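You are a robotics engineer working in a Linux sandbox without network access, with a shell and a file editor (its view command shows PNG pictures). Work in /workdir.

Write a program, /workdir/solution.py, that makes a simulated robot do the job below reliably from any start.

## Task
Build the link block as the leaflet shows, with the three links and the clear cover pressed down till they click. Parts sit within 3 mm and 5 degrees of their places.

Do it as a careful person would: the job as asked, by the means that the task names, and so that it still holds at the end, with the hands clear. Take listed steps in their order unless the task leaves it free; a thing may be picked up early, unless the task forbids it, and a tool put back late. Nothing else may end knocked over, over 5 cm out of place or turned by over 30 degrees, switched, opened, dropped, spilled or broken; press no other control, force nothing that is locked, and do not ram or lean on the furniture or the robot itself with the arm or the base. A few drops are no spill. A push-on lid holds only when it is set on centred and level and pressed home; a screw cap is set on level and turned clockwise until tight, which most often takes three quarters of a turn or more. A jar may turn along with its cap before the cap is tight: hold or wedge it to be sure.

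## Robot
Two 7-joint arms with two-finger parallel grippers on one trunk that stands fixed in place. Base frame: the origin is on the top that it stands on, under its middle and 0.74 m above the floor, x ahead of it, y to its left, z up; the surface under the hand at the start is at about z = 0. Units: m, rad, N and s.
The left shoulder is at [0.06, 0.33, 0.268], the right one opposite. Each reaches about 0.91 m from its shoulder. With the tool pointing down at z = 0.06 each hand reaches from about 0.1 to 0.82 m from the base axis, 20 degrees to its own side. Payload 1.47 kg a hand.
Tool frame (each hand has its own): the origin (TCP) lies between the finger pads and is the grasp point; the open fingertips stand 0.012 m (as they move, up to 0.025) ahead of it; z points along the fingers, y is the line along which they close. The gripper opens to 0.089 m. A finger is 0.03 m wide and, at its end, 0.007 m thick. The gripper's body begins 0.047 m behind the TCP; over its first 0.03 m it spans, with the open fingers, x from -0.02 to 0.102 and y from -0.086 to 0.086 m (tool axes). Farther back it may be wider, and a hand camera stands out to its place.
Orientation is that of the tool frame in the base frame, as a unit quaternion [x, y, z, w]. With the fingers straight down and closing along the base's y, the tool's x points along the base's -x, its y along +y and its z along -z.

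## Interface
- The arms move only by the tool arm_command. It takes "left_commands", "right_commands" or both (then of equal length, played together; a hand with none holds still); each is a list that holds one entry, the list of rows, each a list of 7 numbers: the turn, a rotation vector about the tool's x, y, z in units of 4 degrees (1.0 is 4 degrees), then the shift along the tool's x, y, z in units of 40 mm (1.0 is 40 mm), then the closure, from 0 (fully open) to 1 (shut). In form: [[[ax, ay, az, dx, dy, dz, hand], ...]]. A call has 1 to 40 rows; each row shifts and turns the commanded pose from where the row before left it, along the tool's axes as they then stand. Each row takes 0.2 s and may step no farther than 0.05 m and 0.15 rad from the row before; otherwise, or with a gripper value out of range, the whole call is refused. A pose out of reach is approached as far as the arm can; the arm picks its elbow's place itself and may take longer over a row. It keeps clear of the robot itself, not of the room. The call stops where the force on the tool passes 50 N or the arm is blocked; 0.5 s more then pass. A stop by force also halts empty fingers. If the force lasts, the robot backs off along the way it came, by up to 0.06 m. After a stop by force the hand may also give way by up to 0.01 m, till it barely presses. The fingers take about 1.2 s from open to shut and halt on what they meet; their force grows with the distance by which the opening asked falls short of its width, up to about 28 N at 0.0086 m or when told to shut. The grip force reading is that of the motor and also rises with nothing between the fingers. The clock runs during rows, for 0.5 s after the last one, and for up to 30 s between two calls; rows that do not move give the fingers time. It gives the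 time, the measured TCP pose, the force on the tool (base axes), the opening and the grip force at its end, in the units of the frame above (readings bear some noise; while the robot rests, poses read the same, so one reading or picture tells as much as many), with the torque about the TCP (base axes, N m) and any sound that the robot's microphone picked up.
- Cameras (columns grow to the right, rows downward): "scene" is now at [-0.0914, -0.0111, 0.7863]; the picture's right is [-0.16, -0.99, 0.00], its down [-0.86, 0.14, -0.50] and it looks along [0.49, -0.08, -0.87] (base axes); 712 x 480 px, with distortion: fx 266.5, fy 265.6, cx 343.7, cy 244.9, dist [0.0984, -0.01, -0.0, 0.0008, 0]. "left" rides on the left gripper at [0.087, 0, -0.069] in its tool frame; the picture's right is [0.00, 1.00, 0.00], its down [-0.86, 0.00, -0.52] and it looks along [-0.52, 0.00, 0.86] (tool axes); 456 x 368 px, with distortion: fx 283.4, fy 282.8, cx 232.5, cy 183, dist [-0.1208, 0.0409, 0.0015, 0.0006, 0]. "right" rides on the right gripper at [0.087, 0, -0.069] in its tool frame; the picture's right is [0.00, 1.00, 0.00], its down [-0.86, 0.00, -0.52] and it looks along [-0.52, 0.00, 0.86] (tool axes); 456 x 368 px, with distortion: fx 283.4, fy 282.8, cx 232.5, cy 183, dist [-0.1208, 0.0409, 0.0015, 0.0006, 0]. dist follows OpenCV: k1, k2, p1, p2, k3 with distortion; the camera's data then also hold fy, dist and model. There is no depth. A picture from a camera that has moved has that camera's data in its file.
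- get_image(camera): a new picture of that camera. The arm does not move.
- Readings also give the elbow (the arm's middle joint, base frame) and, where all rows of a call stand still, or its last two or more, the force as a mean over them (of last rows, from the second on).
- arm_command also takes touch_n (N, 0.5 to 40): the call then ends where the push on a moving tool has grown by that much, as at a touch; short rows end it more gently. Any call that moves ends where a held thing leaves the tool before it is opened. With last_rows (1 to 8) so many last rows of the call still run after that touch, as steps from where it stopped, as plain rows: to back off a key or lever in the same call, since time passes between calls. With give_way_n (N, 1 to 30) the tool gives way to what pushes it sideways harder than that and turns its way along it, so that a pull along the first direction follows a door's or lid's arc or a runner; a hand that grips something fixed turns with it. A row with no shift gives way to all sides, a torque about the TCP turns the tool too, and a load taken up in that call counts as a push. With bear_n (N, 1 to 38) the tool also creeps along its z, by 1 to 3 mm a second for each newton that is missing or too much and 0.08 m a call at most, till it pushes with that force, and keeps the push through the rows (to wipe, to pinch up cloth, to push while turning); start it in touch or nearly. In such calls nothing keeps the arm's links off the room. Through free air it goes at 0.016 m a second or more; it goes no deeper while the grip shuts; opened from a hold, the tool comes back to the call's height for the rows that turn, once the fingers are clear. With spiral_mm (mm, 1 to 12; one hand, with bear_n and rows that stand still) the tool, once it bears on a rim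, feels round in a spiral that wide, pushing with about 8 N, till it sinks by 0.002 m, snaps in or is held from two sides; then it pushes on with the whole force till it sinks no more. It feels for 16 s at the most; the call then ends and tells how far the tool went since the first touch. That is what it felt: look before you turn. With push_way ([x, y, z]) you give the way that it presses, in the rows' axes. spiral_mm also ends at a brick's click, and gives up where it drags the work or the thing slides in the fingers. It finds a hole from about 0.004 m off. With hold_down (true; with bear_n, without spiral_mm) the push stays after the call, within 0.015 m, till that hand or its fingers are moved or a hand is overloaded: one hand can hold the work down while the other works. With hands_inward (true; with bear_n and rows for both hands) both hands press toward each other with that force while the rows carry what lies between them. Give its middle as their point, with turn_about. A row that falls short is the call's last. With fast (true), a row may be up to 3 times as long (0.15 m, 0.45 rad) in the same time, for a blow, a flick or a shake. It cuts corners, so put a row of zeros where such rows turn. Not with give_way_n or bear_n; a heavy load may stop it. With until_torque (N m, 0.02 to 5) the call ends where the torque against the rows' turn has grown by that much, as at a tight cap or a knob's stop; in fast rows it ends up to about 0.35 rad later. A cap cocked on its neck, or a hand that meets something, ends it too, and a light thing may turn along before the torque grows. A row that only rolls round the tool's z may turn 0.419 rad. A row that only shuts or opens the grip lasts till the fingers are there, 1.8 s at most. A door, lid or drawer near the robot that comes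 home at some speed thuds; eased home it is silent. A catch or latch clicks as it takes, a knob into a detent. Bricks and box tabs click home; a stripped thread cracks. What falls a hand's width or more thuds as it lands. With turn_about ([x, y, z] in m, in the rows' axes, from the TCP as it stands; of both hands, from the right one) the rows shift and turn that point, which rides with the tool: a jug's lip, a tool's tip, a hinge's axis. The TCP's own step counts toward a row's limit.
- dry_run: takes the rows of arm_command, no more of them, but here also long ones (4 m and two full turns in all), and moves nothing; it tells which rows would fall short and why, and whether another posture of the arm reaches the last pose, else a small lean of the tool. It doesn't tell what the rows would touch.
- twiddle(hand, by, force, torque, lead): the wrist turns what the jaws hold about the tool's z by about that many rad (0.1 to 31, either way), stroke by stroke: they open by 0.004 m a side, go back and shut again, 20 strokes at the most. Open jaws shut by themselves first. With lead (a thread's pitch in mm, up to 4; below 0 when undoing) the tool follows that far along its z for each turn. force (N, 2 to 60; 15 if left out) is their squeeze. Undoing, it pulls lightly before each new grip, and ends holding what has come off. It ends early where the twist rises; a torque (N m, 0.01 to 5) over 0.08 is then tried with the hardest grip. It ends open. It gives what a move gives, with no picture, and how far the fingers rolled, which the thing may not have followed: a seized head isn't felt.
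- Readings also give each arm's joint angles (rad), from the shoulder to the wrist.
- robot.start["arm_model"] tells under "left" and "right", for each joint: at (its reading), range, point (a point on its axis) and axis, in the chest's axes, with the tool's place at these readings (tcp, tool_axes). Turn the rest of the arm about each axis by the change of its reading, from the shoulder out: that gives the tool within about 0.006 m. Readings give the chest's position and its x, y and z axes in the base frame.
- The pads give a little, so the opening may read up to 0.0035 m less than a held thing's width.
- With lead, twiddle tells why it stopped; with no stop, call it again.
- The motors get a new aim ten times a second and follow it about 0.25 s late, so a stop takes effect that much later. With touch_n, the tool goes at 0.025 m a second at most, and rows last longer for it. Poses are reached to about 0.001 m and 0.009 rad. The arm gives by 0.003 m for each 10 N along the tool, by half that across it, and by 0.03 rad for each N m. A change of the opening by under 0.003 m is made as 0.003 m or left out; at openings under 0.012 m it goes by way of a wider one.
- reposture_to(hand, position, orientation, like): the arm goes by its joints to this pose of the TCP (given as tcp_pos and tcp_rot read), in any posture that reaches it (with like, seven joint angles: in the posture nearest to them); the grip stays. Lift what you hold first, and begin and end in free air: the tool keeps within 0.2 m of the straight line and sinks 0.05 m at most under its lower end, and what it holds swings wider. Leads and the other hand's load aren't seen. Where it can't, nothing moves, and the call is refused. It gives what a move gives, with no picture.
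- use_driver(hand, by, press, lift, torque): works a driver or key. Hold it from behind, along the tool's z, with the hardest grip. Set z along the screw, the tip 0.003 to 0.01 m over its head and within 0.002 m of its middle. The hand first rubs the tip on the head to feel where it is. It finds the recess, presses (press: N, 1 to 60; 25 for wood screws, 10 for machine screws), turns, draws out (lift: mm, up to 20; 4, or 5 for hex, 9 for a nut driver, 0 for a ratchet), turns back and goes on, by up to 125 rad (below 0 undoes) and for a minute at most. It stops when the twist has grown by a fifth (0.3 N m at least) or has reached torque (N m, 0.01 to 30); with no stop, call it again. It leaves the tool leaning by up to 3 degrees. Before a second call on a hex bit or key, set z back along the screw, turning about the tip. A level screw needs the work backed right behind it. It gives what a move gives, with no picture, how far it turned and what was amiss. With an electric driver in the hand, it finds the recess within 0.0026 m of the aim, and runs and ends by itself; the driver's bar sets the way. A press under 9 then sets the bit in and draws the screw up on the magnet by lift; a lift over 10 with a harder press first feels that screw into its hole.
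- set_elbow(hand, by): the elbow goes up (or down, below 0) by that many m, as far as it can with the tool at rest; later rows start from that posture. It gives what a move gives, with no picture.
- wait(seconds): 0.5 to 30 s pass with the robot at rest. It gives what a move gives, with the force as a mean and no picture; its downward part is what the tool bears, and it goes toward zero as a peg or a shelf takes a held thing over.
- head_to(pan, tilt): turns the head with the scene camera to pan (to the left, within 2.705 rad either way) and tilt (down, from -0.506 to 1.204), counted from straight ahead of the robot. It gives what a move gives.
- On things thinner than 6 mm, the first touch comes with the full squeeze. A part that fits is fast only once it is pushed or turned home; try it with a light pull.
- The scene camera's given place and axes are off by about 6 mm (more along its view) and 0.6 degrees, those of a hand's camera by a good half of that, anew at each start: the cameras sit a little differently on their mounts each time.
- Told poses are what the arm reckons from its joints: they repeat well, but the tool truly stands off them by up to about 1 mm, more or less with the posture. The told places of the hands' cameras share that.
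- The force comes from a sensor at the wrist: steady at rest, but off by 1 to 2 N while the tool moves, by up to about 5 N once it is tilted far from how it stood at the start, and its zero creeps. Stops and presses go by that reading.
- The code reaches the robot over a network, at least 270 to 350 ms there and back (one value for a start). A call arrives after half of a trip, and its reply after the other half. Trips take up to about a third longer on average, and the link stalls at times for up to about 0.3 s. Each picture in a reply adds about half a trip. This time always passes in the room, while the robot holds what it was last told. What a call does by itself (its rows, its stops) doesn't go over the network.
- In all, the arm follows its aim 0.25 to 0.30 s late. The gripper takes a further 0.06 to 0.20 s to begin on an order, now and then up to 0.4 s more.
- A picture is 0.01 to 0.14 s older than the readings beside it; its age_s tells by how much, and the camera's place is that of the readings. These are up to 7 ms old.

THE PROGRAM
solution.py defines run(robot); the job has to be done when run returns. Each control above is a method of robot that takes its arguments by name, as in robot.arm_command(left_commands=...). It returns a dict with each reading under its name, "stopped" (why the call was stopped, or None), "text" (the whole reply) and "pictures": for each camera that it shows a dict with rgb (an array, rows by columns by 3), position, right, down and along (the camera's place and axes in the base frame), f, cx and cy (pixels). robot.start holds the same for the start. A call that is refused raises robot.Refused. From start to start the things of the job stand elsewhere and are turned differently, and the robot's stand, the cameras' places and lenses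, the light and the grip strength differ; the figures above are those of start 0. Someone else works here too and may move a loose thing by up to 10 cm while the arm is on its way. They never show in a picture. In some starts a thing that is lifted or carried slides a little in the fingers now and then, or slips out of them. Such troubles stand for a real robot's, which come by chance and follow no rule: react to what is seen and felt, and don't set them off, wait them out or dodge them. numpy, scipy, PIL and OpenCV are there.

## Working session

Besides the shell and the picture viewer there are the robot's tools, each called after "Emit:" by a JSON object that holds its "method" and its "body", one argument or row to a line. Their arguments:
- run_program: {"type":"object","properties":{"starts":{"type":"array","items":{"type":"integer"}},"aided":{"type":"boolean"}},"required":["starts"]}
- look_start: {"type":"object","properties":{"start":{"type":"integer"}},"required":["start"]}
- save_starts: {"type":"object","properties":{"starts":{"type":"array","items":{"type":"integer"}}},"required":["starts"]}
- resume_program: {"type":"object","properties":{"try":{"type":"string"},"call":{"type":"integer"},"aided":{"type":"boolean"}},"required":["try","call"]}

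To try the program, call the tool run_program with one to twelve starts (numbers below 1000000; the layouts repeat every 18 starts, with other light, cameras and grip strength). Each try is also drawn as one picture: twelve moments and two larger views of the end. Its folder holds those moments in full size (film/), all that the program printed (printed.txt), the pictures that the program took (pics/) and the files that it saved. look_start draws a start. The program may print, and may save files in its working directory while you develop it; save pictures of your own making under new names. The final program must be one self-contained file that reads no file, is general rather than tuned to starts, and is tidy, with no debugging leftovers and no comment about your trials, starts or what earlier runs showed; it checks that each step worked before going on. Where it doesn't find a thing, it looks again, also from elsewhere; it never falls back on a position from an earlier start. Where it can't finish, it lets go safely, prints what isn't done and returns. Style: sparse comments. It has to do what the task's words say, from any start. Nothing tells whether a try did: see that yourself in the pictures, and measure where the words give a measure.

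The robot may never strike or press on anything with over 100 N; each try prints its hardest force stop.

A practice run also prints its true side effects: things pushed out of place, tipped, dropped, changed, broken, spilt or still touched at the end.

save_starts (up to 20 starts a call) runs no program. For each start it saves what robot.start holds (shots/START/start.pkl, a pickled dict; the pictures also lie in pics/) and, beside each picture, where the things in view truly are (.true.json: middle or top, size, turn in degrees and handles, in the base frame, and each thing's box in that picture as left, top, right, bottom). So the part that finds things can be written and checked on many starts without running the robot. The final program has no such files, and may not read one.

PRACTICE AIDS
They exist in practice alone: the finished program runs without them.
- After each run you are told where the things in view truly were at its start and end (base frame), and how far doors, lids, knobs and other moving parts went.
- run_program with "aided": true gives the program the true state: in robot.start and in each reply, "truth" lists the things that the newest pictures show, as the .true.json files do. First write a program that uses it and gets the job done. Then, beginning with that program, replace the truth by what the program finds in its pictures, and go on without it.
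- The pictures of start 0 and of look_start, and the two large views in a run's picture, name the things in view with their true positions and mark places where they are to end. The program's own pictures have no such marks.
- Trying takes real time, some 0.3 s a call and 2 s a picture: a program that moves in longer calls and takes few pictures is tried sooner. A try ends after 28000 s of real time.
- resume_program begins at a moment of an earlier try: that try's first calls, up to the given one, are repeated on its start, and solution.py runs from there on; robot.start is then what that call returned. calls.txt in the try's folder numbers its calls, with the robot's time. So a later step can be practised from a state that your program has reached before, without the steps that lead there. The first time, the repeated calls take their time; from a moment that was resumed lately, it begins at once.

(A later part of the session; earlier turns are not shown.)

Emit:
{"method": "run_program", "body": {
  "starts": [2016,2019,2020,2021,2024,2025,2028,2029,2030,2031,2032,2033]
}}

```text
start 2016: the program ran to its end; ended at 887 s after 389 calls; force stops 0; side effects: none; picture: runs/030_start2016/film.png
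truly, at the start (base frame, m): link block base middle [0.303, -0.146, 0.014], turned -122.0 degrees; large fork terminal middle [0.326, 0.293, 0.025], turned 135.0 degrees; large fork terminal middle [0.355, 0.011, 0.025], turned -170.0 degrees; large fork terminal middle [0.215, 0.164, 0.025], turned -179.0 degrees; large fork terminal middle [0.444, 0.214, 0.025], turned -167.0 degrees; large fork terminal middle [0.316, 0.15, 0.029], turned 109.0 degrees; large fork terminal middle [0.439, 0.322, 0.008], turned -25.0 degrees; blue barrier middle [0.314, -0.384, 0.041], turned -91.0 degrees; blue barrier middle [0.312, -0.474, 0.041], turned -91.0 degrees; copper link middle [0.187, 0.313, 0.007], turned -77.0 degrees; copper link middle [0.386, 0.151, 0.022], turned -90.0 degrees; copper link middle [0.455, 0.031, 0.007], turned -16.0 degrees; clear cover middle [0.428, -0.476, 0.062], turned 91.0 degrees; black parts board middle [0.33, 0.15, 0.009], turned -90.0 degrees; link block leaflet middle [0.603, -0.146, 0.133], turned -90.0 degrees; black parts board middle [0.365, -0.431, 0.009], turned -91.0 degrees
truly, at the end (base frame, m): link block base middle [0.303, -0.146, 0.014], turned -122.0 degrees; large fork terminal middle [0.312, -0.09, 0.037], turned 149.0 degrees; large fork terminal middle [0.285, -0.135, 0.037], turned 149.0 degrees; large fork terminal middle [0.257, -0.179, 0.037], turned 148.0 degrees; blue barrier middle [0.291, -0.168, 0.049], turned -122.0 degrees; blue barrier middle [0.317, -0.124, 0.049], turned -122.0 degrees; copper link middle [0.276, -0.19, 0.066], turned 59.0 degrees; copper link middle [0.331, -0.102, 0.066], turned -121.0 degrees; copper link middle [0.303, -0.146, 0.066], turned -121.0 degrees; clear cover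 middle [0.303, -0.146, 0.061], turned 59.0 degrees; duster middle [0.321, -0.684, 0.017], its own corners [[0.385, -0.753, 0.001], [0.421, -0.677, 0.009], [0.231, -0.639, 0.001], [0.26, -0.776, 0.001]], 27% lying open; black parts board middle [0.365, -0.431, 0.009], turned -92.0 degrees
link: the fingers did not close right on the link
The link block is built.

start 2019: the program ran to its end; ended at 999 s after 433 calls; force stops 0; side effects: none; picture: runs/030_start2019/film.png
truly, at the start (base frame, m): link block base middle [0.253, -0.088, 0.014], turned -113.0 degrees; large fork terminal middle [0.212, 0.275, 0.029], turned 20.0 degrees; large fork terminal middle [0.161, 0.06, 0.025], turned 54.0 degrees; large fork terminal middle [0.344, 0.344, 0.025], turned -157.0 degrees; large fork terminal middle [0.167, 0.292, 0.025], turned -88.0 degrees; large fork terminal middle [0.395, 0.338, 0.025], turned 45.0 degrees; large fork terminal middle [0.266, 0.125, 0.029], turned -132.0 degrees; blue barrier middle [0.228, -0.324, 0.041], turned -90.0 degrees; blue barrier middle [0.228, -0.414, 0.041], turned -90.0 degrees; copper link middle [0.147, 0.236, 0.007], turned -178.0 degrees; copper link middle [0.336, 0.201, 0.022], turned -90.0 degrees; copper link middle [0.336, 0.126, 0.022], turned -90.0 degrees; clear cover middle [0.448, -0.299, 0.054], turned 115.0 degrees; link block leaflet middle [0.559, -0.031, 0.133], turned -91.0 degrees; black parts board middle [0.28, 0.2, 0.009], turned -90.0 degrees; black parts board middle [0.28, -0.37, 0.009], turned -90.0 degrees
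truly, at the end (base frame, m): link block base middle [0.253, -0.088, 0.014], turned -113.0 degrees; large fork terminal middle [0.233, -0.079, 0.037], turned -23.0 degrees; large fork terminal middle [0.294, -0.049, 0.037], turned 157.0 degrees; large fork terminal middle [0.212, -0.127, 0.037], turned 157.0 degrees; large fork terminal middle [0.254, -0.031, 0.037], turned -23.0 degrees; large fork terminal middle [0.253, -0.145, 0.037], turned 156.0 degrees; blue barrier middle [0.263, -0.064, 0.049], turned -113.0 degrees; blue barrier middle [0.243, -0.112, 0.049], turned -113.0 degrees; copper link middle [0.233, -0.136, 0.066], turned 67.0 degrees; copper link middle [0.274, -0.04, 0.066], turned -113.0 degrees; copper link middle [0.253, -0.088, 0.066], turned -113.0 degrees; clear cover middle [0.253, -0.088, 0.061], turned 67.0 degrees; duster middle [0.271, -0.634, 0.017], its own corners [[0.335, -0.704, 0.001], [0.371, -0.627, 0.009], [0.181, -0.589, 0.001], [0.21, -0.726, 0.001]], 27% lying open; black parts board middle [0.279, -0.37, 0.009], turned -90.0 degrees; door lever middle [0.722, 0.712, 0.281], turned to -0.0 degrees (shut 0.0, open 40.0)
truly, parts that move: door lever turns from 0 (shut) to 40 (open) degrees: -0 at the start, -0 to -0 on the way, -0 at the end
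barrier: the right hand did not get where it should: stopped in row 1 (right hand): the held thing left the tool; the commanded pose is now the measured one
cover: the right hand finds no clear way
cover: the right hand did not get where it should: stopped in row 6 (right hand): the held thing left the tool; the commanded pose is now the measured one
The link block is built.

start 2020: the program ran to its end; ended at 861 s after 349 calls; force stops 0; side effects: none; picture: runs/030_start2020/film.png
truly, at the start (base frame, m): link block base middle [0.369, 0.011, 0.014], turned -66.0 degrees; large fork terminal middle [0.262, 0.375, 0.029], turned 20.0 degrees; large fork terminal middle [0.262, 0.3, 0.029], turned 21.0 degrees; large fork terminal middle [0.443, 0.327, 0.025], turned 14.0 degrees; large fork terminal middle [0.219, 0.272, 0.025], turned -79.0 degrees; large fork terminal middle [0.217, 0.235, 0.025], turned -132.0 degrees; large fork terminal middle [0.34, 0.161, 0.025], turned -109.0 degrees; blue barrier middle [0.322, -0.245, 0.041], turned -94.0 degrees; blue barrier middle [0.316, -0.335, 0.041], turned -94.0 degrees; copper link middle [0.408, 0.457, 0.007], turned -84.0 degrees; copper link middle [0.27, 0.48, 0.007], turned 112.0 degrees; copper link middle [0.386, 0.225, 0.022], turned -90.0 degrees; clear cover middle [0.457, -0.389, 0.062], turned -25.0 degrees; black parts board middle [0.33, 0.3, 0.009], turned -90.0 degrees; link block leaflet middle [0.596, -0.022, 0.133], turned -91.0 degrees; black parts board middle [0.371, -0.295, 0.009], turned -94.0 degrees
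truly, at the end (base frame, m): link block base middle [0.369, 0.011, 0.014], turned -66.0 degrees; large fork terminal middle [0.41, -0.028, 0.037], turned 24.0 degrees; large fork terminal middle [0.328, 0.05, 0.037], turned 24.0 degrees; large fork terminal middle [0.389, 0.02, 0.037], turned 24.0 degrees; large fork terminal middle [0.348, 0.002, 0.037], turned -156.0 degrees; large fork terminal middle [0.369, -0.045, 0.037], turned -156.0 degrees; large fork terminal middle [0.368, 0.067, 0.037], turned -157.0 degrees; blue barrier middle [0.359, 0.035, 0.049], turned -66.0 degrees; blue barrier middle [0.379, -0.013, 0.049], turned -66.0 degrees; copper link middle [0.39, -0.037, 0.066], turned 114.0 degrees; copper link middle [0.369, 0.011, 0.066], turned 114.0 degrees; copper link middle [0.348, 0.059, 0.066], turned -66.0 degrees; clear cover middle [0.369, 0.011, 0.061], turned 114.0 degrees; duster middle [0.321, -0.534, 0.017], its own corners [[0.386, -0.604, 0.001], [0.421, -0.527, 0.009], [0.231, -0.489, 0.001], [0.26, -0.626, 0.001]], 27% lying open; black parts board middle [0.327, 0.3, 0.009], turned -90.0 degrees; black parts board middle [0.37, -0.295, 0.009], turned -94.0 degrees
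terminal: the base is not where it was
The link block is built.

start 2021: the program ran to its end; ended at 961 s after 385 calls; force stops 0; side effects: none; picture: runs/030_start2021/film.png
truly, at the start (base frame, m): link block base middle [0.282, -0.136, 0.014], turned -80.0 degrees; large fork terminal middle [0.216, 0.162, 0.025], turned -63.0 degrees; large fork terminal middle [0.221, 0.096, 0.025], turned -63.0 degrees; large fork terminal middle [0.262, 0.075, 0.029], turned -84.0 degrees; large fork terminal middle [0.442, 0.16, 0.025], turned 29.0 degrees; large fork terminal middle [0.231, 0.294, 0.025], turned 39.0 degrees; large fork terminal middle [0.346, 0.008, 0.025], turned 74.0 degrees; blue barrier middle [0.294, -0.374, 0.041], turned -90.0 degrees; blue barrier middle [0.293, -0.464, 0.041], turned -90.0 degrees; copper link middle [0.409, 0.305, 0.007], turned 86.0 degrees; copper link middle [0.386, 0.151, 0.022], turned -90.0 degrees; copper link middle [0.386, 0.075, 0.022], turned -90.0 degrees; clear cover middle [0.436, -0.492, 0.062], turned 51.0 degrees; black parts board middle [0.33, 0.15, 0.009], turned -90.0 degrees; link block leaflet middle [0.589, -0.112, 0.133], turned -95.0 degrees; black parts board middle [0.345, -0.42, 0.009], turned -90.0 degrees
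truly, at the end (base frame, m): link block base middle [0.282, -0.136, 0.014], turned -80.0 degrees; large fork terminal middle [0.261, -0.14, 0.037], turned 10.0 degrees; large fork terminal middle [0.295, -0.081, 0.037], turned 10.0 degrees; large fork terminal middle [0.304, -0.132, 0.037], turned -170.0 degrees; large fork terminal middle [0.313, -0.183, 0.037], turned 10.0 degrees; large fork terminal middle [0.27, -0.191, 0.037], turned 11.0 degrees; large fork terminal middle [0.252, -0.089, 0.037], turned 10.0 degrees; blue barrier middle [0.287, -0.162, 0.049], turned -80.0 degrees; blue barrier middle [0.278, -0.109, 0.049], turned -80.0 degrees; copper link middle [0.291, -0.187, 0.066], turned -80.0 degrees; copper link middle [0.282, -0.136, 0.066], turned -80.0 degrees; copper link middle [0.274, -0.085, 0.066], turned -80.0 degrees; clear cover middle [0.282, -0.136, 0.061], turned -80.0 degrees; duster middle [0.321, -0.684, 0.017], its own corners [[0.385, -0.753, 0.001], [0.421, -0.677, 0.009], [0.231, -0.639, 0.001], [0.26, -0.776, 0.001]], 27% lying open; black parts board middle [0.345, -0.42, 0.009], turned -90.0 degrees
terminal: the left hand did not get where it should: None
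link: the fingers did not close right on the link
The link block is built.

start 2024: the program ran to its end; ended at 696 s after 317 calls; force stops 0; side effects: none; picture: runs/030_start2024/film.png
truly, at the start (base frame, m): link block base middle [0.298, -0.149, 0.014], turned -32.0 degrees; large fork terminal middle [0.262, 0.225, 0.029], turned 20.0 degrees; large fork terminal middle [0.262, 0.15, 0.029], turned 21.0 degrees; large fork terminal middle [0.372, 0.009, 0.025], turned -34.0 degrees; large fork terminal middle [0.316, 0.225, 0.029], turned -167.0 degrees; large fork terminal middle [0.44, 0.008, 0.025], turned -86.0 degrees; large fork terminal middle [0.441, 0.206, 0.025], turned 57.0 degrees; blue barrier middle [0.318, -0.359, 0.041], turned -93.0 degrees; blue barrier middle [0.313, -0.449, 0.041], turned -93.0 degrees; copper link middle [0.37, 0.337, 0.007], turned -116.0 degrees; copper link middle [0.462, 0.134, 0.007], turned -1.0 degrees; copper link middle [0.386, 0.075, 0.022], turned -90.0 degrees; clear cover middle [0.463, -0.472, 0.062], turned -80.0 degrees; black parts board middle [0.33, 0.15, 0.009], turned -90.0 degrees; link block leaflet middle [0.607, -0.09, 0.133], turned -95.0 degrees; black parts board middle [0.367, -0.408, 0.009], turned -93.0 degrees
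truly, at the end (base frame, m): link block base middle [0.298, -0.149, 0.014], turned -32.0 degrees; large fork terminal middle [0.33, -0.196, 0.037], turned 58.0 degrees; large fork terminal middle [0.286, -0.168, 0.037], turned 58.0 degrees; large fork terminal middle [0.354, -0.158, 0.037], turned 57.0 degrees; large fork terminal middle [0.266, -0.102, 0.037], turned -122.0 degrees; large fork terminal middle [0.242, -0.14, 0.037], turned -122.0 degrees; large fork terminal middle [0.31, -0.131, 0.037], turned 58.0 degrees; blue barrier middle [0.32, -0.163, 0.049], turned -32.0 degrees; blue barrier middle [0.277, -0.135, 0.049], turned -32.0 degrees; copper link middle [0.298, -0.149, 0.066], turned 148.0 degrees; copper link middle [0.342, -0.177, 0.066], turned -32.0 degrees; copper link middle [0.254, -0.121, 0.066], turned -32.0 degrees; clear cover middle [0.298, -0.149, 0.061], turned 148.0 degrees; duster middle [0.321, -0.684, 0.017], its own corners [[0.385, -0.753, 0.001], [0.421, -0.677, 0.009], [0.231, -0.639, 0.001], [0.26, -0.776, 0.001]], 27% lying open; black parts board middle [0.367, -0.408, 0.009], turned -93.0 degrees
The link block is built.

start 2025: the program ran to its end; ended at 694 s after 317 calls; force stops 0; side effects: none; picture: runs/030_start2025/film.png
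truly, at the start (base frame, m): link block base middle [0.351, -0.029, 0.014], turned 133.0 degrees; large fork terminal middle [0.262, 0.325, 0.029], turned 20.0 degrees; large fork terminal middle [0.262, 0.25, 0.029], turned 21.0 degrees; large fork terminal middle [0.193, 0.423, 0.025], turned 30.0 degrees; large fork terminal middle [0.219, 0.355, 0.025], turned 146.0 degrees; large fork terminal middle [0.444, 0.285, 0.025], turned 147.0 degrees; large fork terminal middle [0.316, 0.175, 0.029], turned -132.0 degrees; blue barrier middle [0.278, -0.268, 0.041], turned -86.0 degrees; blue barrier middle [0.285, -0.358, 0.041], turned -86.0 degrees; copper link middle [0.386, 0.326, 0.022], turned -90.0 degrees; copper link middle [0.386, 0.251, 0.022], turned -90.0 degrees; copper link middle [0.273, 0.43, 0.018], turned -77.0 degrees; clear cover middle [0.332, -0.428, 0.062], turned 3.0 degrees; link block leaflet middle [0.622, -0.122, 0.133], turned -92.0 degrees; black parts board middle [0.33, 0.25, 0.009], turned -90.0 degrees; black parts board middle [0.333, -0.31, 0.009], turned -86.0 degrees
truly, at the end (base frame, m): link block base middle [0.351, -0.029, 0.014], turned 133.0 degrees; large fork terminal middle [0.403, -0.052, 0.037], turned 43.0 degrees; large fork terminal middle [0.3, -0.006, 0.037], turned 42.0 degrees; large fork terminal middle [0.367, -0.014, 0.037], turned 43.0 degrees; large fork terminal middle [0.332, 0.024, 0.037], turned -137.0 degrees; large fork terminal middle [0.335, -0.044, 0.037], turned -137.0 degrees; large fork terminal middle [0.37, -0.082, 0.037], turned -137.0 degrees; blue barrier middle [0.369, -0.048, 0.049], turned -47.0 degrees; blue barrier middle [0.334, -0.01, 0.049], turned -47.0 degrees; copper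 link middle [0.387, -0.067, 0.066], turned -47.0 degrees; copper link middle [0.351, -0.029, 0.066], turned -47.0 degrees; copper link middle [0.316, 0.009, 0.066], turned 133.0 degrees; clear cover middle [0.351, -0.029, 0.061], turned -47.0 degrees; duster middle [0.321, -0.584, 0.017], its own corners [[0.385, -0.653, 0.001], [0.421, -0.577, 0.009], [0.231, -0.539, 0.001], [0.26, -0.676, 0.001]], 27% lying open; black parts board middle [0.333, -0.31, 0.009], turned -86.0 degrees; black parts board middle [0.327, 0.249, 0.009], turned -90.0 degrees
The link block is built.

start 2028: the program ran to its end; ended at 676 s after 298 calls; force stops 0; side effects: none; picture: runs/030_start2028/film.png
truly, at the start (base frame, m): link block base middle [0.321, -0.111, 0.014], turned 54.0 degrees; large fork terminal middle [0.212, 0.275, 0.029], turned 20.0 degrees; large fork terminal middle [0.166, 0.234, 0.025], turned -90.0 degrees; large fork terminal middle [0.172, 0.194, 0.025], turned 78.0 degrees; large fork terminal middle [0.266, 0.275, 0.029], turned -167.0 degrees; large fork terminal middle [0.317, 0.341, 0.025], turned -43.0 degrees; large fork terminal middle [0.389, 0.216, 0.025], turned -175.0 degrees; blue barrier middle [0.255, -0.328, 0.041], turned -97.0 degrees; blue barrier middle [0.245, -0.418, 0.041], turned -97.0 degrees; copper link middle [0.336, 0.275, 0.022], turned -90.0 degrees; copper link middle [0.336, 0.201, 0.022], turned -90.0 degrees; copper link middle [0.336, 0.126, 0.022], turned -90.0 degrees; clear cover middle [0.355, -0.387, 0.071], turned -97.0 degrees; link block leaflet middle [0.538, -0.142, 0.133], turned -90.0 degrees; black parts board middle [0.28, 0.2, 0.009], turned -90.0 degrees; black parts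 board middle [0.302, -0.38, 0.009], turned -97.0 degrees
truly, at the end (base frame, m): link block base middle [0.321, -0.111, 0.014], turned 54.0 degrees; large fork terminal middle [0.308, -0.166, 0.037], turned 144.0 degrees; large fork terminal middle [0.369, -0.082, 0.037], turned -37.0 degrees; large fork terminal middle [0.338, -0.124, 0.037], turned -36.0 degrees; large fork terminal middle [0.333, -0.057, 0.037], turned 144.0 degrees; large fork terminal middle [0.303, -0.099, 0.037], turned -36.0 degrees; large fork terminal middle [0.272, -0.14, 0.037], turned 144.0 degrees; blue barrier middle [0.305, -0.133, 0.049], turned -126.0 degrees; blue barrier middle [0.336, -0.091, 0.049], turned -126.0 degrees; copper link middle [0.29, -0.153, 0.066], turned -126.0 degrees; copper link middle [0.321, -0.111, 0.066], turned -126.0 degrees; copper link middle [0.351, -0.069, 0.066], turned -126.0 degrees; clear cover middle [0.321, -0.111, 0.061], turned -126.0 degrees; duster middle [0.271, -0.634, 0.017], its own corners [[0.335, -0.704, 0.001], [0.371, -0.627, 0.009], [0.181, -0.589, 0.001], [0.21, -0.726, 0.001]], 27% lying open; black parts board middle [0.301, -0.38, 0.009], turned -97.0 degrees
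The link block is built.

start 2029: the program ran to its end; ended at 703 s after 317 calls; force stops 0; side effects: none; picture: runs/030_start2029/film.png
truly, at the start (base frame, m): link block base middle [0.273, -0.194, 0.014], turned -156.0 degrees; large fork terminal middle [0.169, -0.004, 0.025], turned 64.0 degrees; large fork terminal middle [0.212, 0.1, 0.029], turned 21.0 degrees; large fork terminal middle [0.226, -0.044, 0.025], turned 72.0 degrees; large fork terminal middle [0.392, 0.151, 0.025], turned -11.0 degrees; large fork terminal middle [0.392, 0.113, 0.025], turned 94.0 degrees; large fork terminal middle [0.389, -0.02, 0.025], turned 63.0 degrees; blue barrier middle [0.258, -0.417, 0.041], turned -91.0 degrees; blue barrier middle [0.258, -0.507, 0.041], turned -91.0 degrees; copper link middle [0.336, 0.176, 0.022], turned -90.0 degrees; copper link middle [0.336, 0.1, 0.022], turned -90.0 degrees; copper link middle [0.384, 0.25, 0.007], turned 86.0 degrees; clear cover middle [0.384, -0.533, 0.062], turned 111.0 degrees; link block leaflet middle [0.549, -0.195, 0.133], turned -94.0 degrees; black parts board middle [0.28, 0.1, 0.009], turned -90.0 degrees; black parts board middle [0.31, -0.463, 0.009], turned -91.0 degrees
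truly, at the end (base frame, m): link block base middle [0.273, -0.195, 0.014], turned -156.0 degrees; large fork terminal middle [0.282, -0.215, 0.037], turned 114.0 degrees; large fork terminal middle [0.234, -0.236, 0.037], turned 114.0 degrees; large fork terminal middle [0.329, -0.194, 0.037], turned 114.0 degrees; large fork terminal middle [0.216, -0.196, 0.037], turned -66.0 degrees; large fork terminal middle [0.264, -0.175, 0.037], turned 114.0 degrees; large fork terminal middle [0.311, -0.154, 0.037], turned 114.0 degrees; blue barrier middle [0.249, -0.206, 0.049], turned 24.0 degrees; blue barrier middle [0.296, -0.184, 0.049], turned -156.0 degrees; copper link middle [0.32, -0.174, 0.066], turned -155.0 degrees; copper link middle [0.273, -0.195, 0.066], turned 24.0 degrees; copper link middle [0.225, -0.216, 0.066], turned 24.0 degrees; clear cover middle [0.273, -0.195, 0.061], turned -156.0 degrees; black parts board middle [0.31, -0.463, 0.009], turned -90.0 degrees; duster middle [0.272, -0.733, 0.016], its own corners [[0.335, -0.804, 0.001], [0.371, -0.727, 0.009], [0.185, -0.688, 0.001], [0.21, -0.826, 0.001]], 28% lying open; door lever middle [0.722, 0.612, 0.281], turned to -0.0 degrees (shut 0.0, open 40.0)
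truly, parts that move: door lever turns from 0 (shut) to 40 (open) degrees: -0 at the start, -0 to -0 on the way, -0 at the end
The link block is built.

start 2030: the program ran to its end; ended at 784 s after 347 calls; force stops 0; side effects: none; picture: runs/030_start2030/film.png
truly, at the start (base frame, m): link block base middle [0.306, -0.051, 0.014], turned -167.0 degrees; large fork terminal middle [0.262, 0.275, 0.029], turned 20.0 degrees; large fork terminal middle [0.442, 0.34, 0.025], turned -60.0 degrees; large fork terminal middle [0.219, 0.123, 0.025], turned -102.0 degrees; large fork terminal middle [0.22, 0.166, 0.025], turned -145.0 degrees; large fork terminal middle [0.341, 0.059, 0.025], turned 41.0 degrees; large fork terminal middle [0.443, 0.106, 0.025], turned 177.0 degrees; blue barrier middle [0.311, -0.35, 0.041], turned -93.0 degrees; blue barrier middle [0.307, -0.44, 0.041], turned -93.0 degrees; copper link middle [0.186, 0.384, 0.007], turned -115.0 degrees; copper link middle [0.455, 0.227, 0.007], turned 6.0 degrees; copper link middle [0.386, 0.126, 0.022], turned -90.0 degrees; clear cover middle [0.412, -0.362, 0.062], turned -78.0 degrees; link block leaflet middle [0.57, -0.027, 0.133], turned -90.0 degrees; black parts board middle [0.33, 0.2, 0.009], turned -90.0 degrees; black parts board middle [0.361, -0.399, 0.009], turned -93.0 degrees
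truly, at the end (base frame, m): link block base middle [0.306, -0.051, 0.014], turned -167.0 degrees; large fork terminal middle [0.25, -0.042, 0.037], turned -77.0 degrees; large fork terminal middle [0.361, -0.061, 0.037], turned -77.0 degrees; large fork terminal middle [0.26, -0.085, 0.037], turned -77.0 degrees; blue barrier middle [0.28, -0.057, 0.049], turned -167.0 degrees; blue barrier middle [0.331, -0.045, 0.049], turned -167.0 degrees; copper link middle [0.255, -0.063, 0.066], turned 13.0 degrees; copper link middle [0.306, -0.051, 0.066], turned -167.0 degrees; copper link middle [0.356, -0.04, 0.066], turned -167.0 degrees; clear cover middle [0.306, -0.051, 0.061], turned -167.0 degrees; duster middle [0.321, -0.634, 0.017], its own corners [[0.385, -0.704, 0.001], [0.421, -0.627, 0.009], [0.23, -0.589, 0.001], [0.259, -0.726, 0.001]], 27% lying open; black parts board middle [0.361, -0.399, 0.009], turned -93.0 degrees
The link block is built.

start 2031: the program ran to its end; ended at 679 s after 310 calls; force stops 0; side effects: none; picture: runs/030_start2031/film.png
truly, at the start (base frame, m): link block base middle [0.352, -0.089, 0.014], turned -69.0 degrees; large fork terminal middle [0.366, 0.341, 0.025], turned -68.0 degrees; large fork terminal middle [0.444, 0.161, 0.025], turned -74.0 degrees; large fork terminal middle [0.215, 0.1, 0.025], turned 44.0 degrees; large fork terminal middle [0.217, 0.06, 0.025], turned -135.0 degrees; large fork terminal middle [0.216, 0.149, 0.025], turned -106.0 degrees; large fork terminal middle [0.426, 0.057, 0.025], turned 166.0 degrees; blue barrier middle [0.306, -0.329, 0.041], turned -97.0 degrees; blue barrier middle [0.295, -0.418, 0.041], turned -97.0 degrees; copper link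 middle [0.386, 0.276, 0.022], turned -90.0 degrees; copper link middle [0.452, 0.298, 0.007], turned -9.0 degrees; copper link middle [0.303, 0.045, 0.007], turned 107.0 degrees; clear cover middle [0.469, -0.415, 0.059], turned 5.0 degrees; link block leaflet middle [0.585, -0.043, 0.133], turned -91.0 degrees; black parts board middle [0.33, 0.2, 0.009], turned -90.0 degrees; black parts board middle [0.352, -0.381, 0.009], turned -97.0 degrees
truly, at the end (base frame, m): link block base middle [0.352, -0.089, 0.014], turned -69.0 degrees; large fork terminal middle [0.354, -0.033, 0.037], turned 21.0 degrees; large fork terminal middle [0.313, -0.048, 0.037], turned -159.0 degrees; large fork terminal middle [0.391, -0.13, 0.037], turned 21.0 degrees; large fork terminal middle [0.372, -0.081, 0.037], turned -160.0 degrees; large fork terminal middle [0.35, -0.146, 0.037], turned -159.0 degrees; large fork terminal middle [0.331, -0.097, 0.037], turned -159.0 degrees; blue barrier middle [0.361, -0.113, 0.049], turned -69.0 degrees; blue barrier middle [0.343, -0.065, 0.049], turned -69.0 degrees; copper link middle [0.333, -0.041, 0.066], turned -69.0 degrees; copper link middle [0.352, -0.089, 0.066], turned 110.0 degrees; copper link middle [0.37, -0.138, 0.066], turned 111.0 degrees; clear cover middle [0.352, -0.089, 0.061], turned -69.0 degrees; duster middle [0.321, -0.634, 0.017], its own corners [[0.385, -0.703, 0.001], [0.421, -0.627, 0.009], [0.231, -0.589, 0.001], [0.26, -0.726, 0.001]], 27% lying open; black parts board middle [0.351, -0.381, 0.009], turned -97.0 degrees
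The link block is built.

start 2032: the program ran to its end; ended at 1510 s after 595 calls; force stops 0; side effects: none; picture: runs/030_start2032/film.png
truly, at the start (base frame, m): link block base middle [0.183, -0.108, 0.014], turned -165.0 degrees; large fork terminal middle [0.232, 0.295, 0.025], turned 89.0 degrees; large fork terminal middle [0.343, 0.192, 0.025], turned -145.0 degrees; large fork terminal middle [0.121, 0.036, 0.025], turned -83.0 degrees; large fork terminal middle [0.268, 0.292, 0.025], turned 136.0 degrees; large fork terminal middle [0.17, 0.006, 0.025], turned 12.0 degrees; large fork terminal middle [0.343, 0.28, 0.025], turned 148.0 degrees; blue barrier middle [0.19, -0.345, 0.041], turned -90.0 degrees; blue barrier middle [0.19, -0.435, 0.041], turned -90.0 degrees; copper link middle [0.224, -0.004, 0.007], turned -89.0 degrees; copper link middle [0.107, 0.164, 0.007], turned -9.0 degrees; copper link middle [0.286, 0.074, 0.022], turned -90.0 degrees; clear cover middle [0.322, -0.44, 0.062], turned -2.0 degrees; link block leaflet middle [0.509, -0.062, 0.133], turned -93.0 degrees; black parts board middle [0.242, -0.391, 0.009], turned -90.0 degrees; black parts board middle [0.23, 0.15, 0.009], turned -90.0 degrees
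truly, at the end (base frame, m): link block base middle [0.183, -0.108, 0.014], turned -165.0 degrees; large fork terminal middle [0.127, -0.1, 0.037], turned 105.0 degrees; large fork terminal middle [0.138, -0.142, 0.037], turned -75.0 degrees; large fork terminal middle [0.228, -0.074, 0.037], turned -76.0 degrees; large fork terminal middle [0.177, -0.087, 0.037], turned 105.0 degrees; large fork terminal middle [0.239, -0.116, 0.037], turned -76.0 degrees; large fork terminal middle [0.188, -0.129, 0.037], turned 104.0 degrees; blue barrier middle [0.208, -0.101, 0.049], turned 15.0 degrees; blue barrier middle [0.158, -0.114, 0.049], turned 15.0 degrees; copper link middle [0.183, -0.108, 0.066], turned -166.0 degrees; copper link middle [0.133, -0.121, 0.066], turned 14.0 degrees; copper link middle [0.233, -0.095, 0.066], turned 14.0 degrees; clear cover middle [0.183, -0.108, 0.061], turned -166.0 degrees; duster middle [0.221, -0.684, 0.017], its own corners [[0.285, -0.754, 0.001], [0.321, -0.677, 0.009], [0.131, -0.639, 0.001], [0.16, -0.776, 0.001]], 27% lying open; black parts board middle [0.242, -0.391, 0.009], turned -90.0 degrees; door lever middle [0.672, 0.662, 0.281], turned to -0.0 degrees (shut 0.0, open 40.0)
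truly, parts that move: door lever turns from 0 (shut) to 40 (open) degrees: -0 at the start, -0 to -0 on the way, -0 at the end
link: a finger met something beside the link
link: a finger met something beside the link
link: a finger met something beside the link
link: a finger met something beside the link
link: a finger met something beside the link
link: a finger met something beside the link
The link block is built.

start 2033: the program ran to its end; ended at 679 s after 318 calls; force stops 0; side effects: none; picture: runs/030_start2033/film.png
truly, at the start (base frame, m): link block base middle [0.295, -0.163, 0.014], turned 179.0 degrees; large fork terminal middle [0.394, 0.134, 0.025], turned -126.0 degrees; large fork terminal middle [0.388, 0.06, 0.025], turned 112.0 degrees; large fork terminal middle [0.166, 0.176, 0.025], turned -67.0 degrees; large fork terminal middle [0.17, 0.056, 0.025], turned -179.0 degrees; large fork terminal middle [0.196, 0.244, 0.025], turned -176.0 degrees; large fork terminal middle [0.167, 0.108, 0.025], turned -30.0 degrees; blue barrier middle [0.247, -0.432, 0.041], turned -88.0 degrees; blue barrier middle [0.25, -0.522, 0.041], turned -88.0 degrees; copper link middle [0.41, 0.264, 0.007], turned -174.0 degrees; copper link middle [0.336, 0.101, 0.022], turned -90.0 degrees; copper link middle [0.336, 0.026, 0.022], turned -90.0 degrees; clear cover middle [0.398, -0.53, 0.062], turned 108.0 degrees; link block leaflet middle [0.54, -0.17, 0.133], turned -96.0 degrees; black parts board middle [0.28, 0.1, 0.009], turned -90.0 degrees; black parts board middle [0.3, -0.476, 0.009], turned -88.0 degrees
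truly, at the end (base frame, m): link block base middle [0.295, -0.163, 0.014], turned 179.0 degrees; large fork terminal middle [0.294, -0.185, 0.037], turned -91.0 degrees; large fork terminal middle [0.243, -0.184, 0.037], turned 89.0 degrees; large fork terminal middle [0.295, -0.141, 0.037], turned -90.0 degrees; large fork terminal middle [0.346, -0.186, 0.037], turned -90.0 degrees; large fork terminal middle [0.243, -0.14, 0.037], turned 89.0 degrees; large fork terminal middle [0.347, -0.142, 0.037], turned -90.0 degrees; blue barrier middle [0.269, -0.162, 0.049], turned -1.0 degrees; blue barrier middle [0.321, -0.163, 0.049], turned -1.0 degrees; copper link middle [0.243, -0.162, 0.066], turned -1.0 degrees; copper link middle [0.347, -0.164, 0.066], turned -1.0 degrees; copper link middle [0.295, -0.163, 0.066], turned -1.0 degrees; clear cover middle [0.295, -0.163, 0.061], turned 179.0 degrees; black parts board middle [0.3, -0.476, 0.009], turned -88.0 degrees; duster middle [0.271, -0.734, 0.017], its own corners [[0.335, -0.804, 0.001], [0.371, -0.727, 0.009], [0.181, -0.689, 0.001], [0.21, -0.826, 0.001]], 27% lying open; door lever middle [0.722, 0.612, 0.281], turned to -0.0 degrees (shut 0.0, open 40.0)
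truly, parts that move: door lever turns from 0 (shut) to 40 (open) degrees: -0 at the start, -0 to -0 on the way, -0 at the end
The link block is built.
```

View /workdir/runs/030_start2032/film.png

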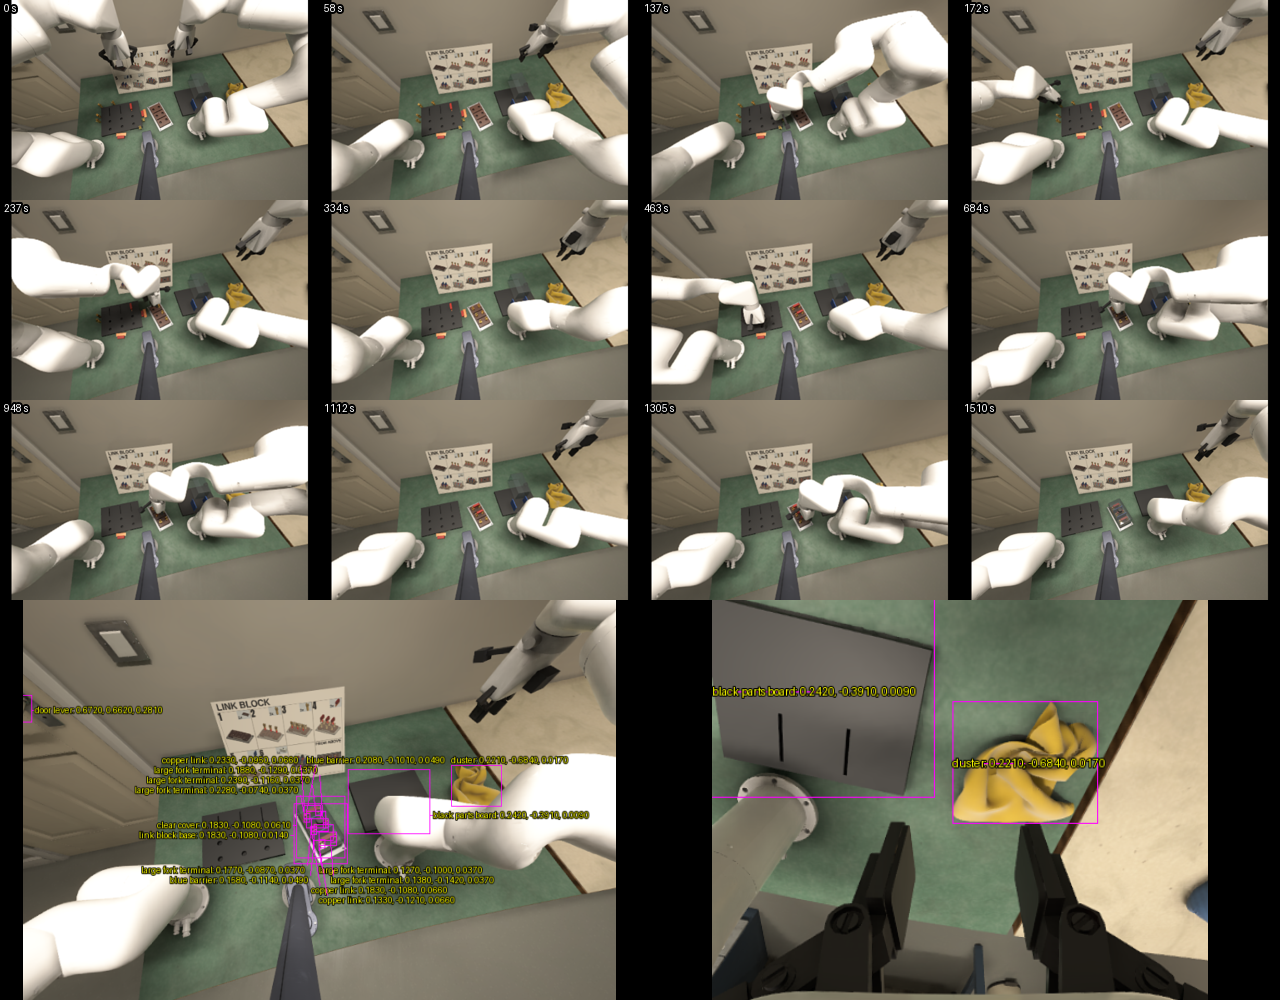

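View /workdir/runs/030_start2019/film.png

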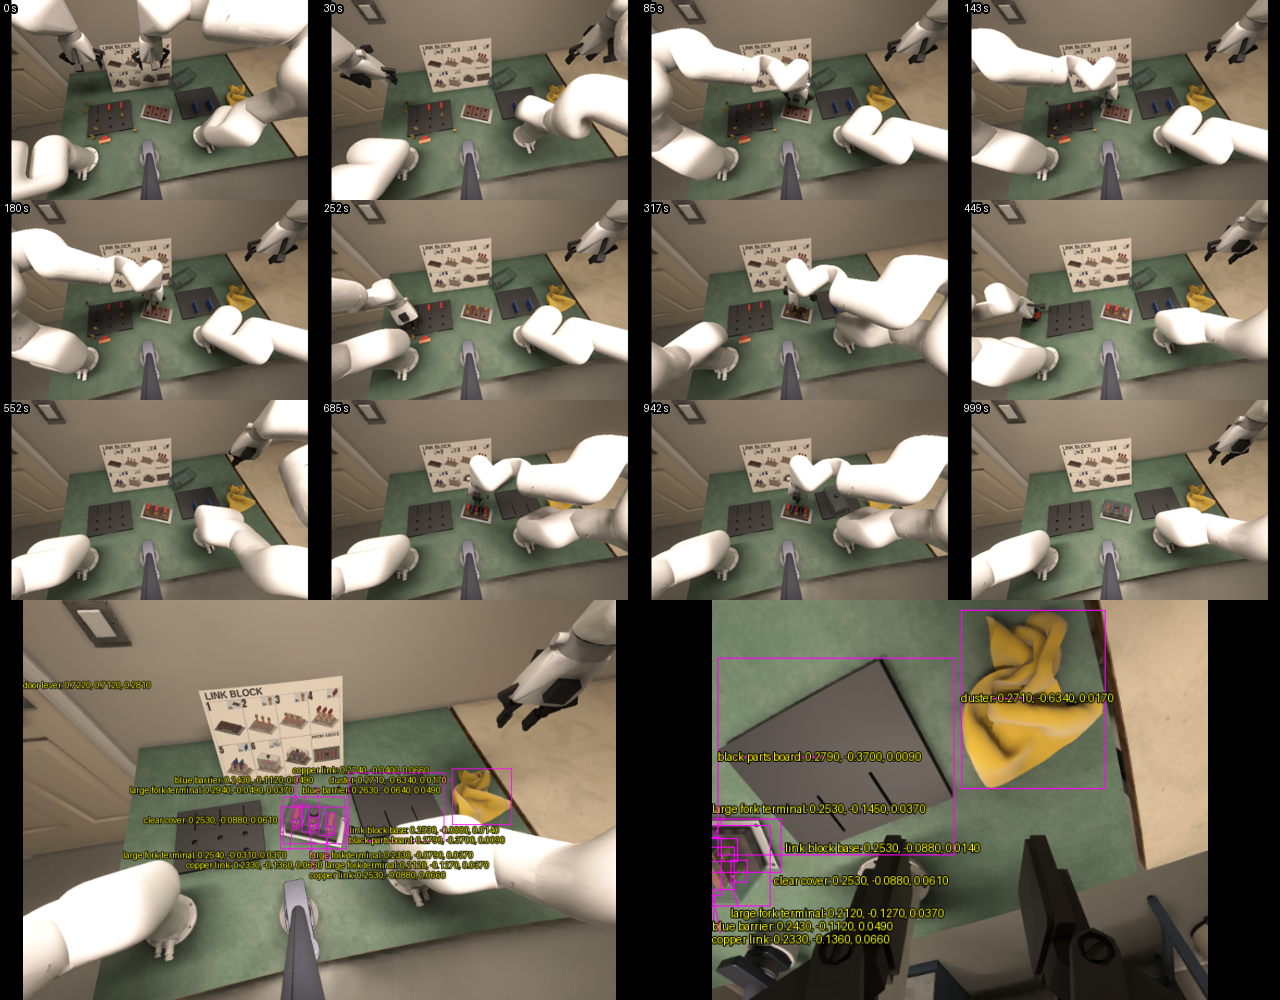

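```bash
cd /workdir; ls runs/030_start2032; cat runs/030_start2032/printed.txt; head -5 runs/030_start2032/calls.txt; grep -n -i -E "snap|thud|stopped" runs/030_start2032/calls.txt | cut -c1-220 | head -80
```

```text
calls.txt
film
film.png
pics
printed.txt
solution.py
link: a finger met something beside the link
link: a finger met something beside the link
link: a finger met something beside the link
link: a finger met something beside the link
link: a finger met something beside the link
link: a finger met something beside the link
The link block is built.
1 0.9 s arm_command
2 2.2 s arm_command
3 8.9 s reposture_to
4 10.6 s arm_command
5 10.9 s get_image
```

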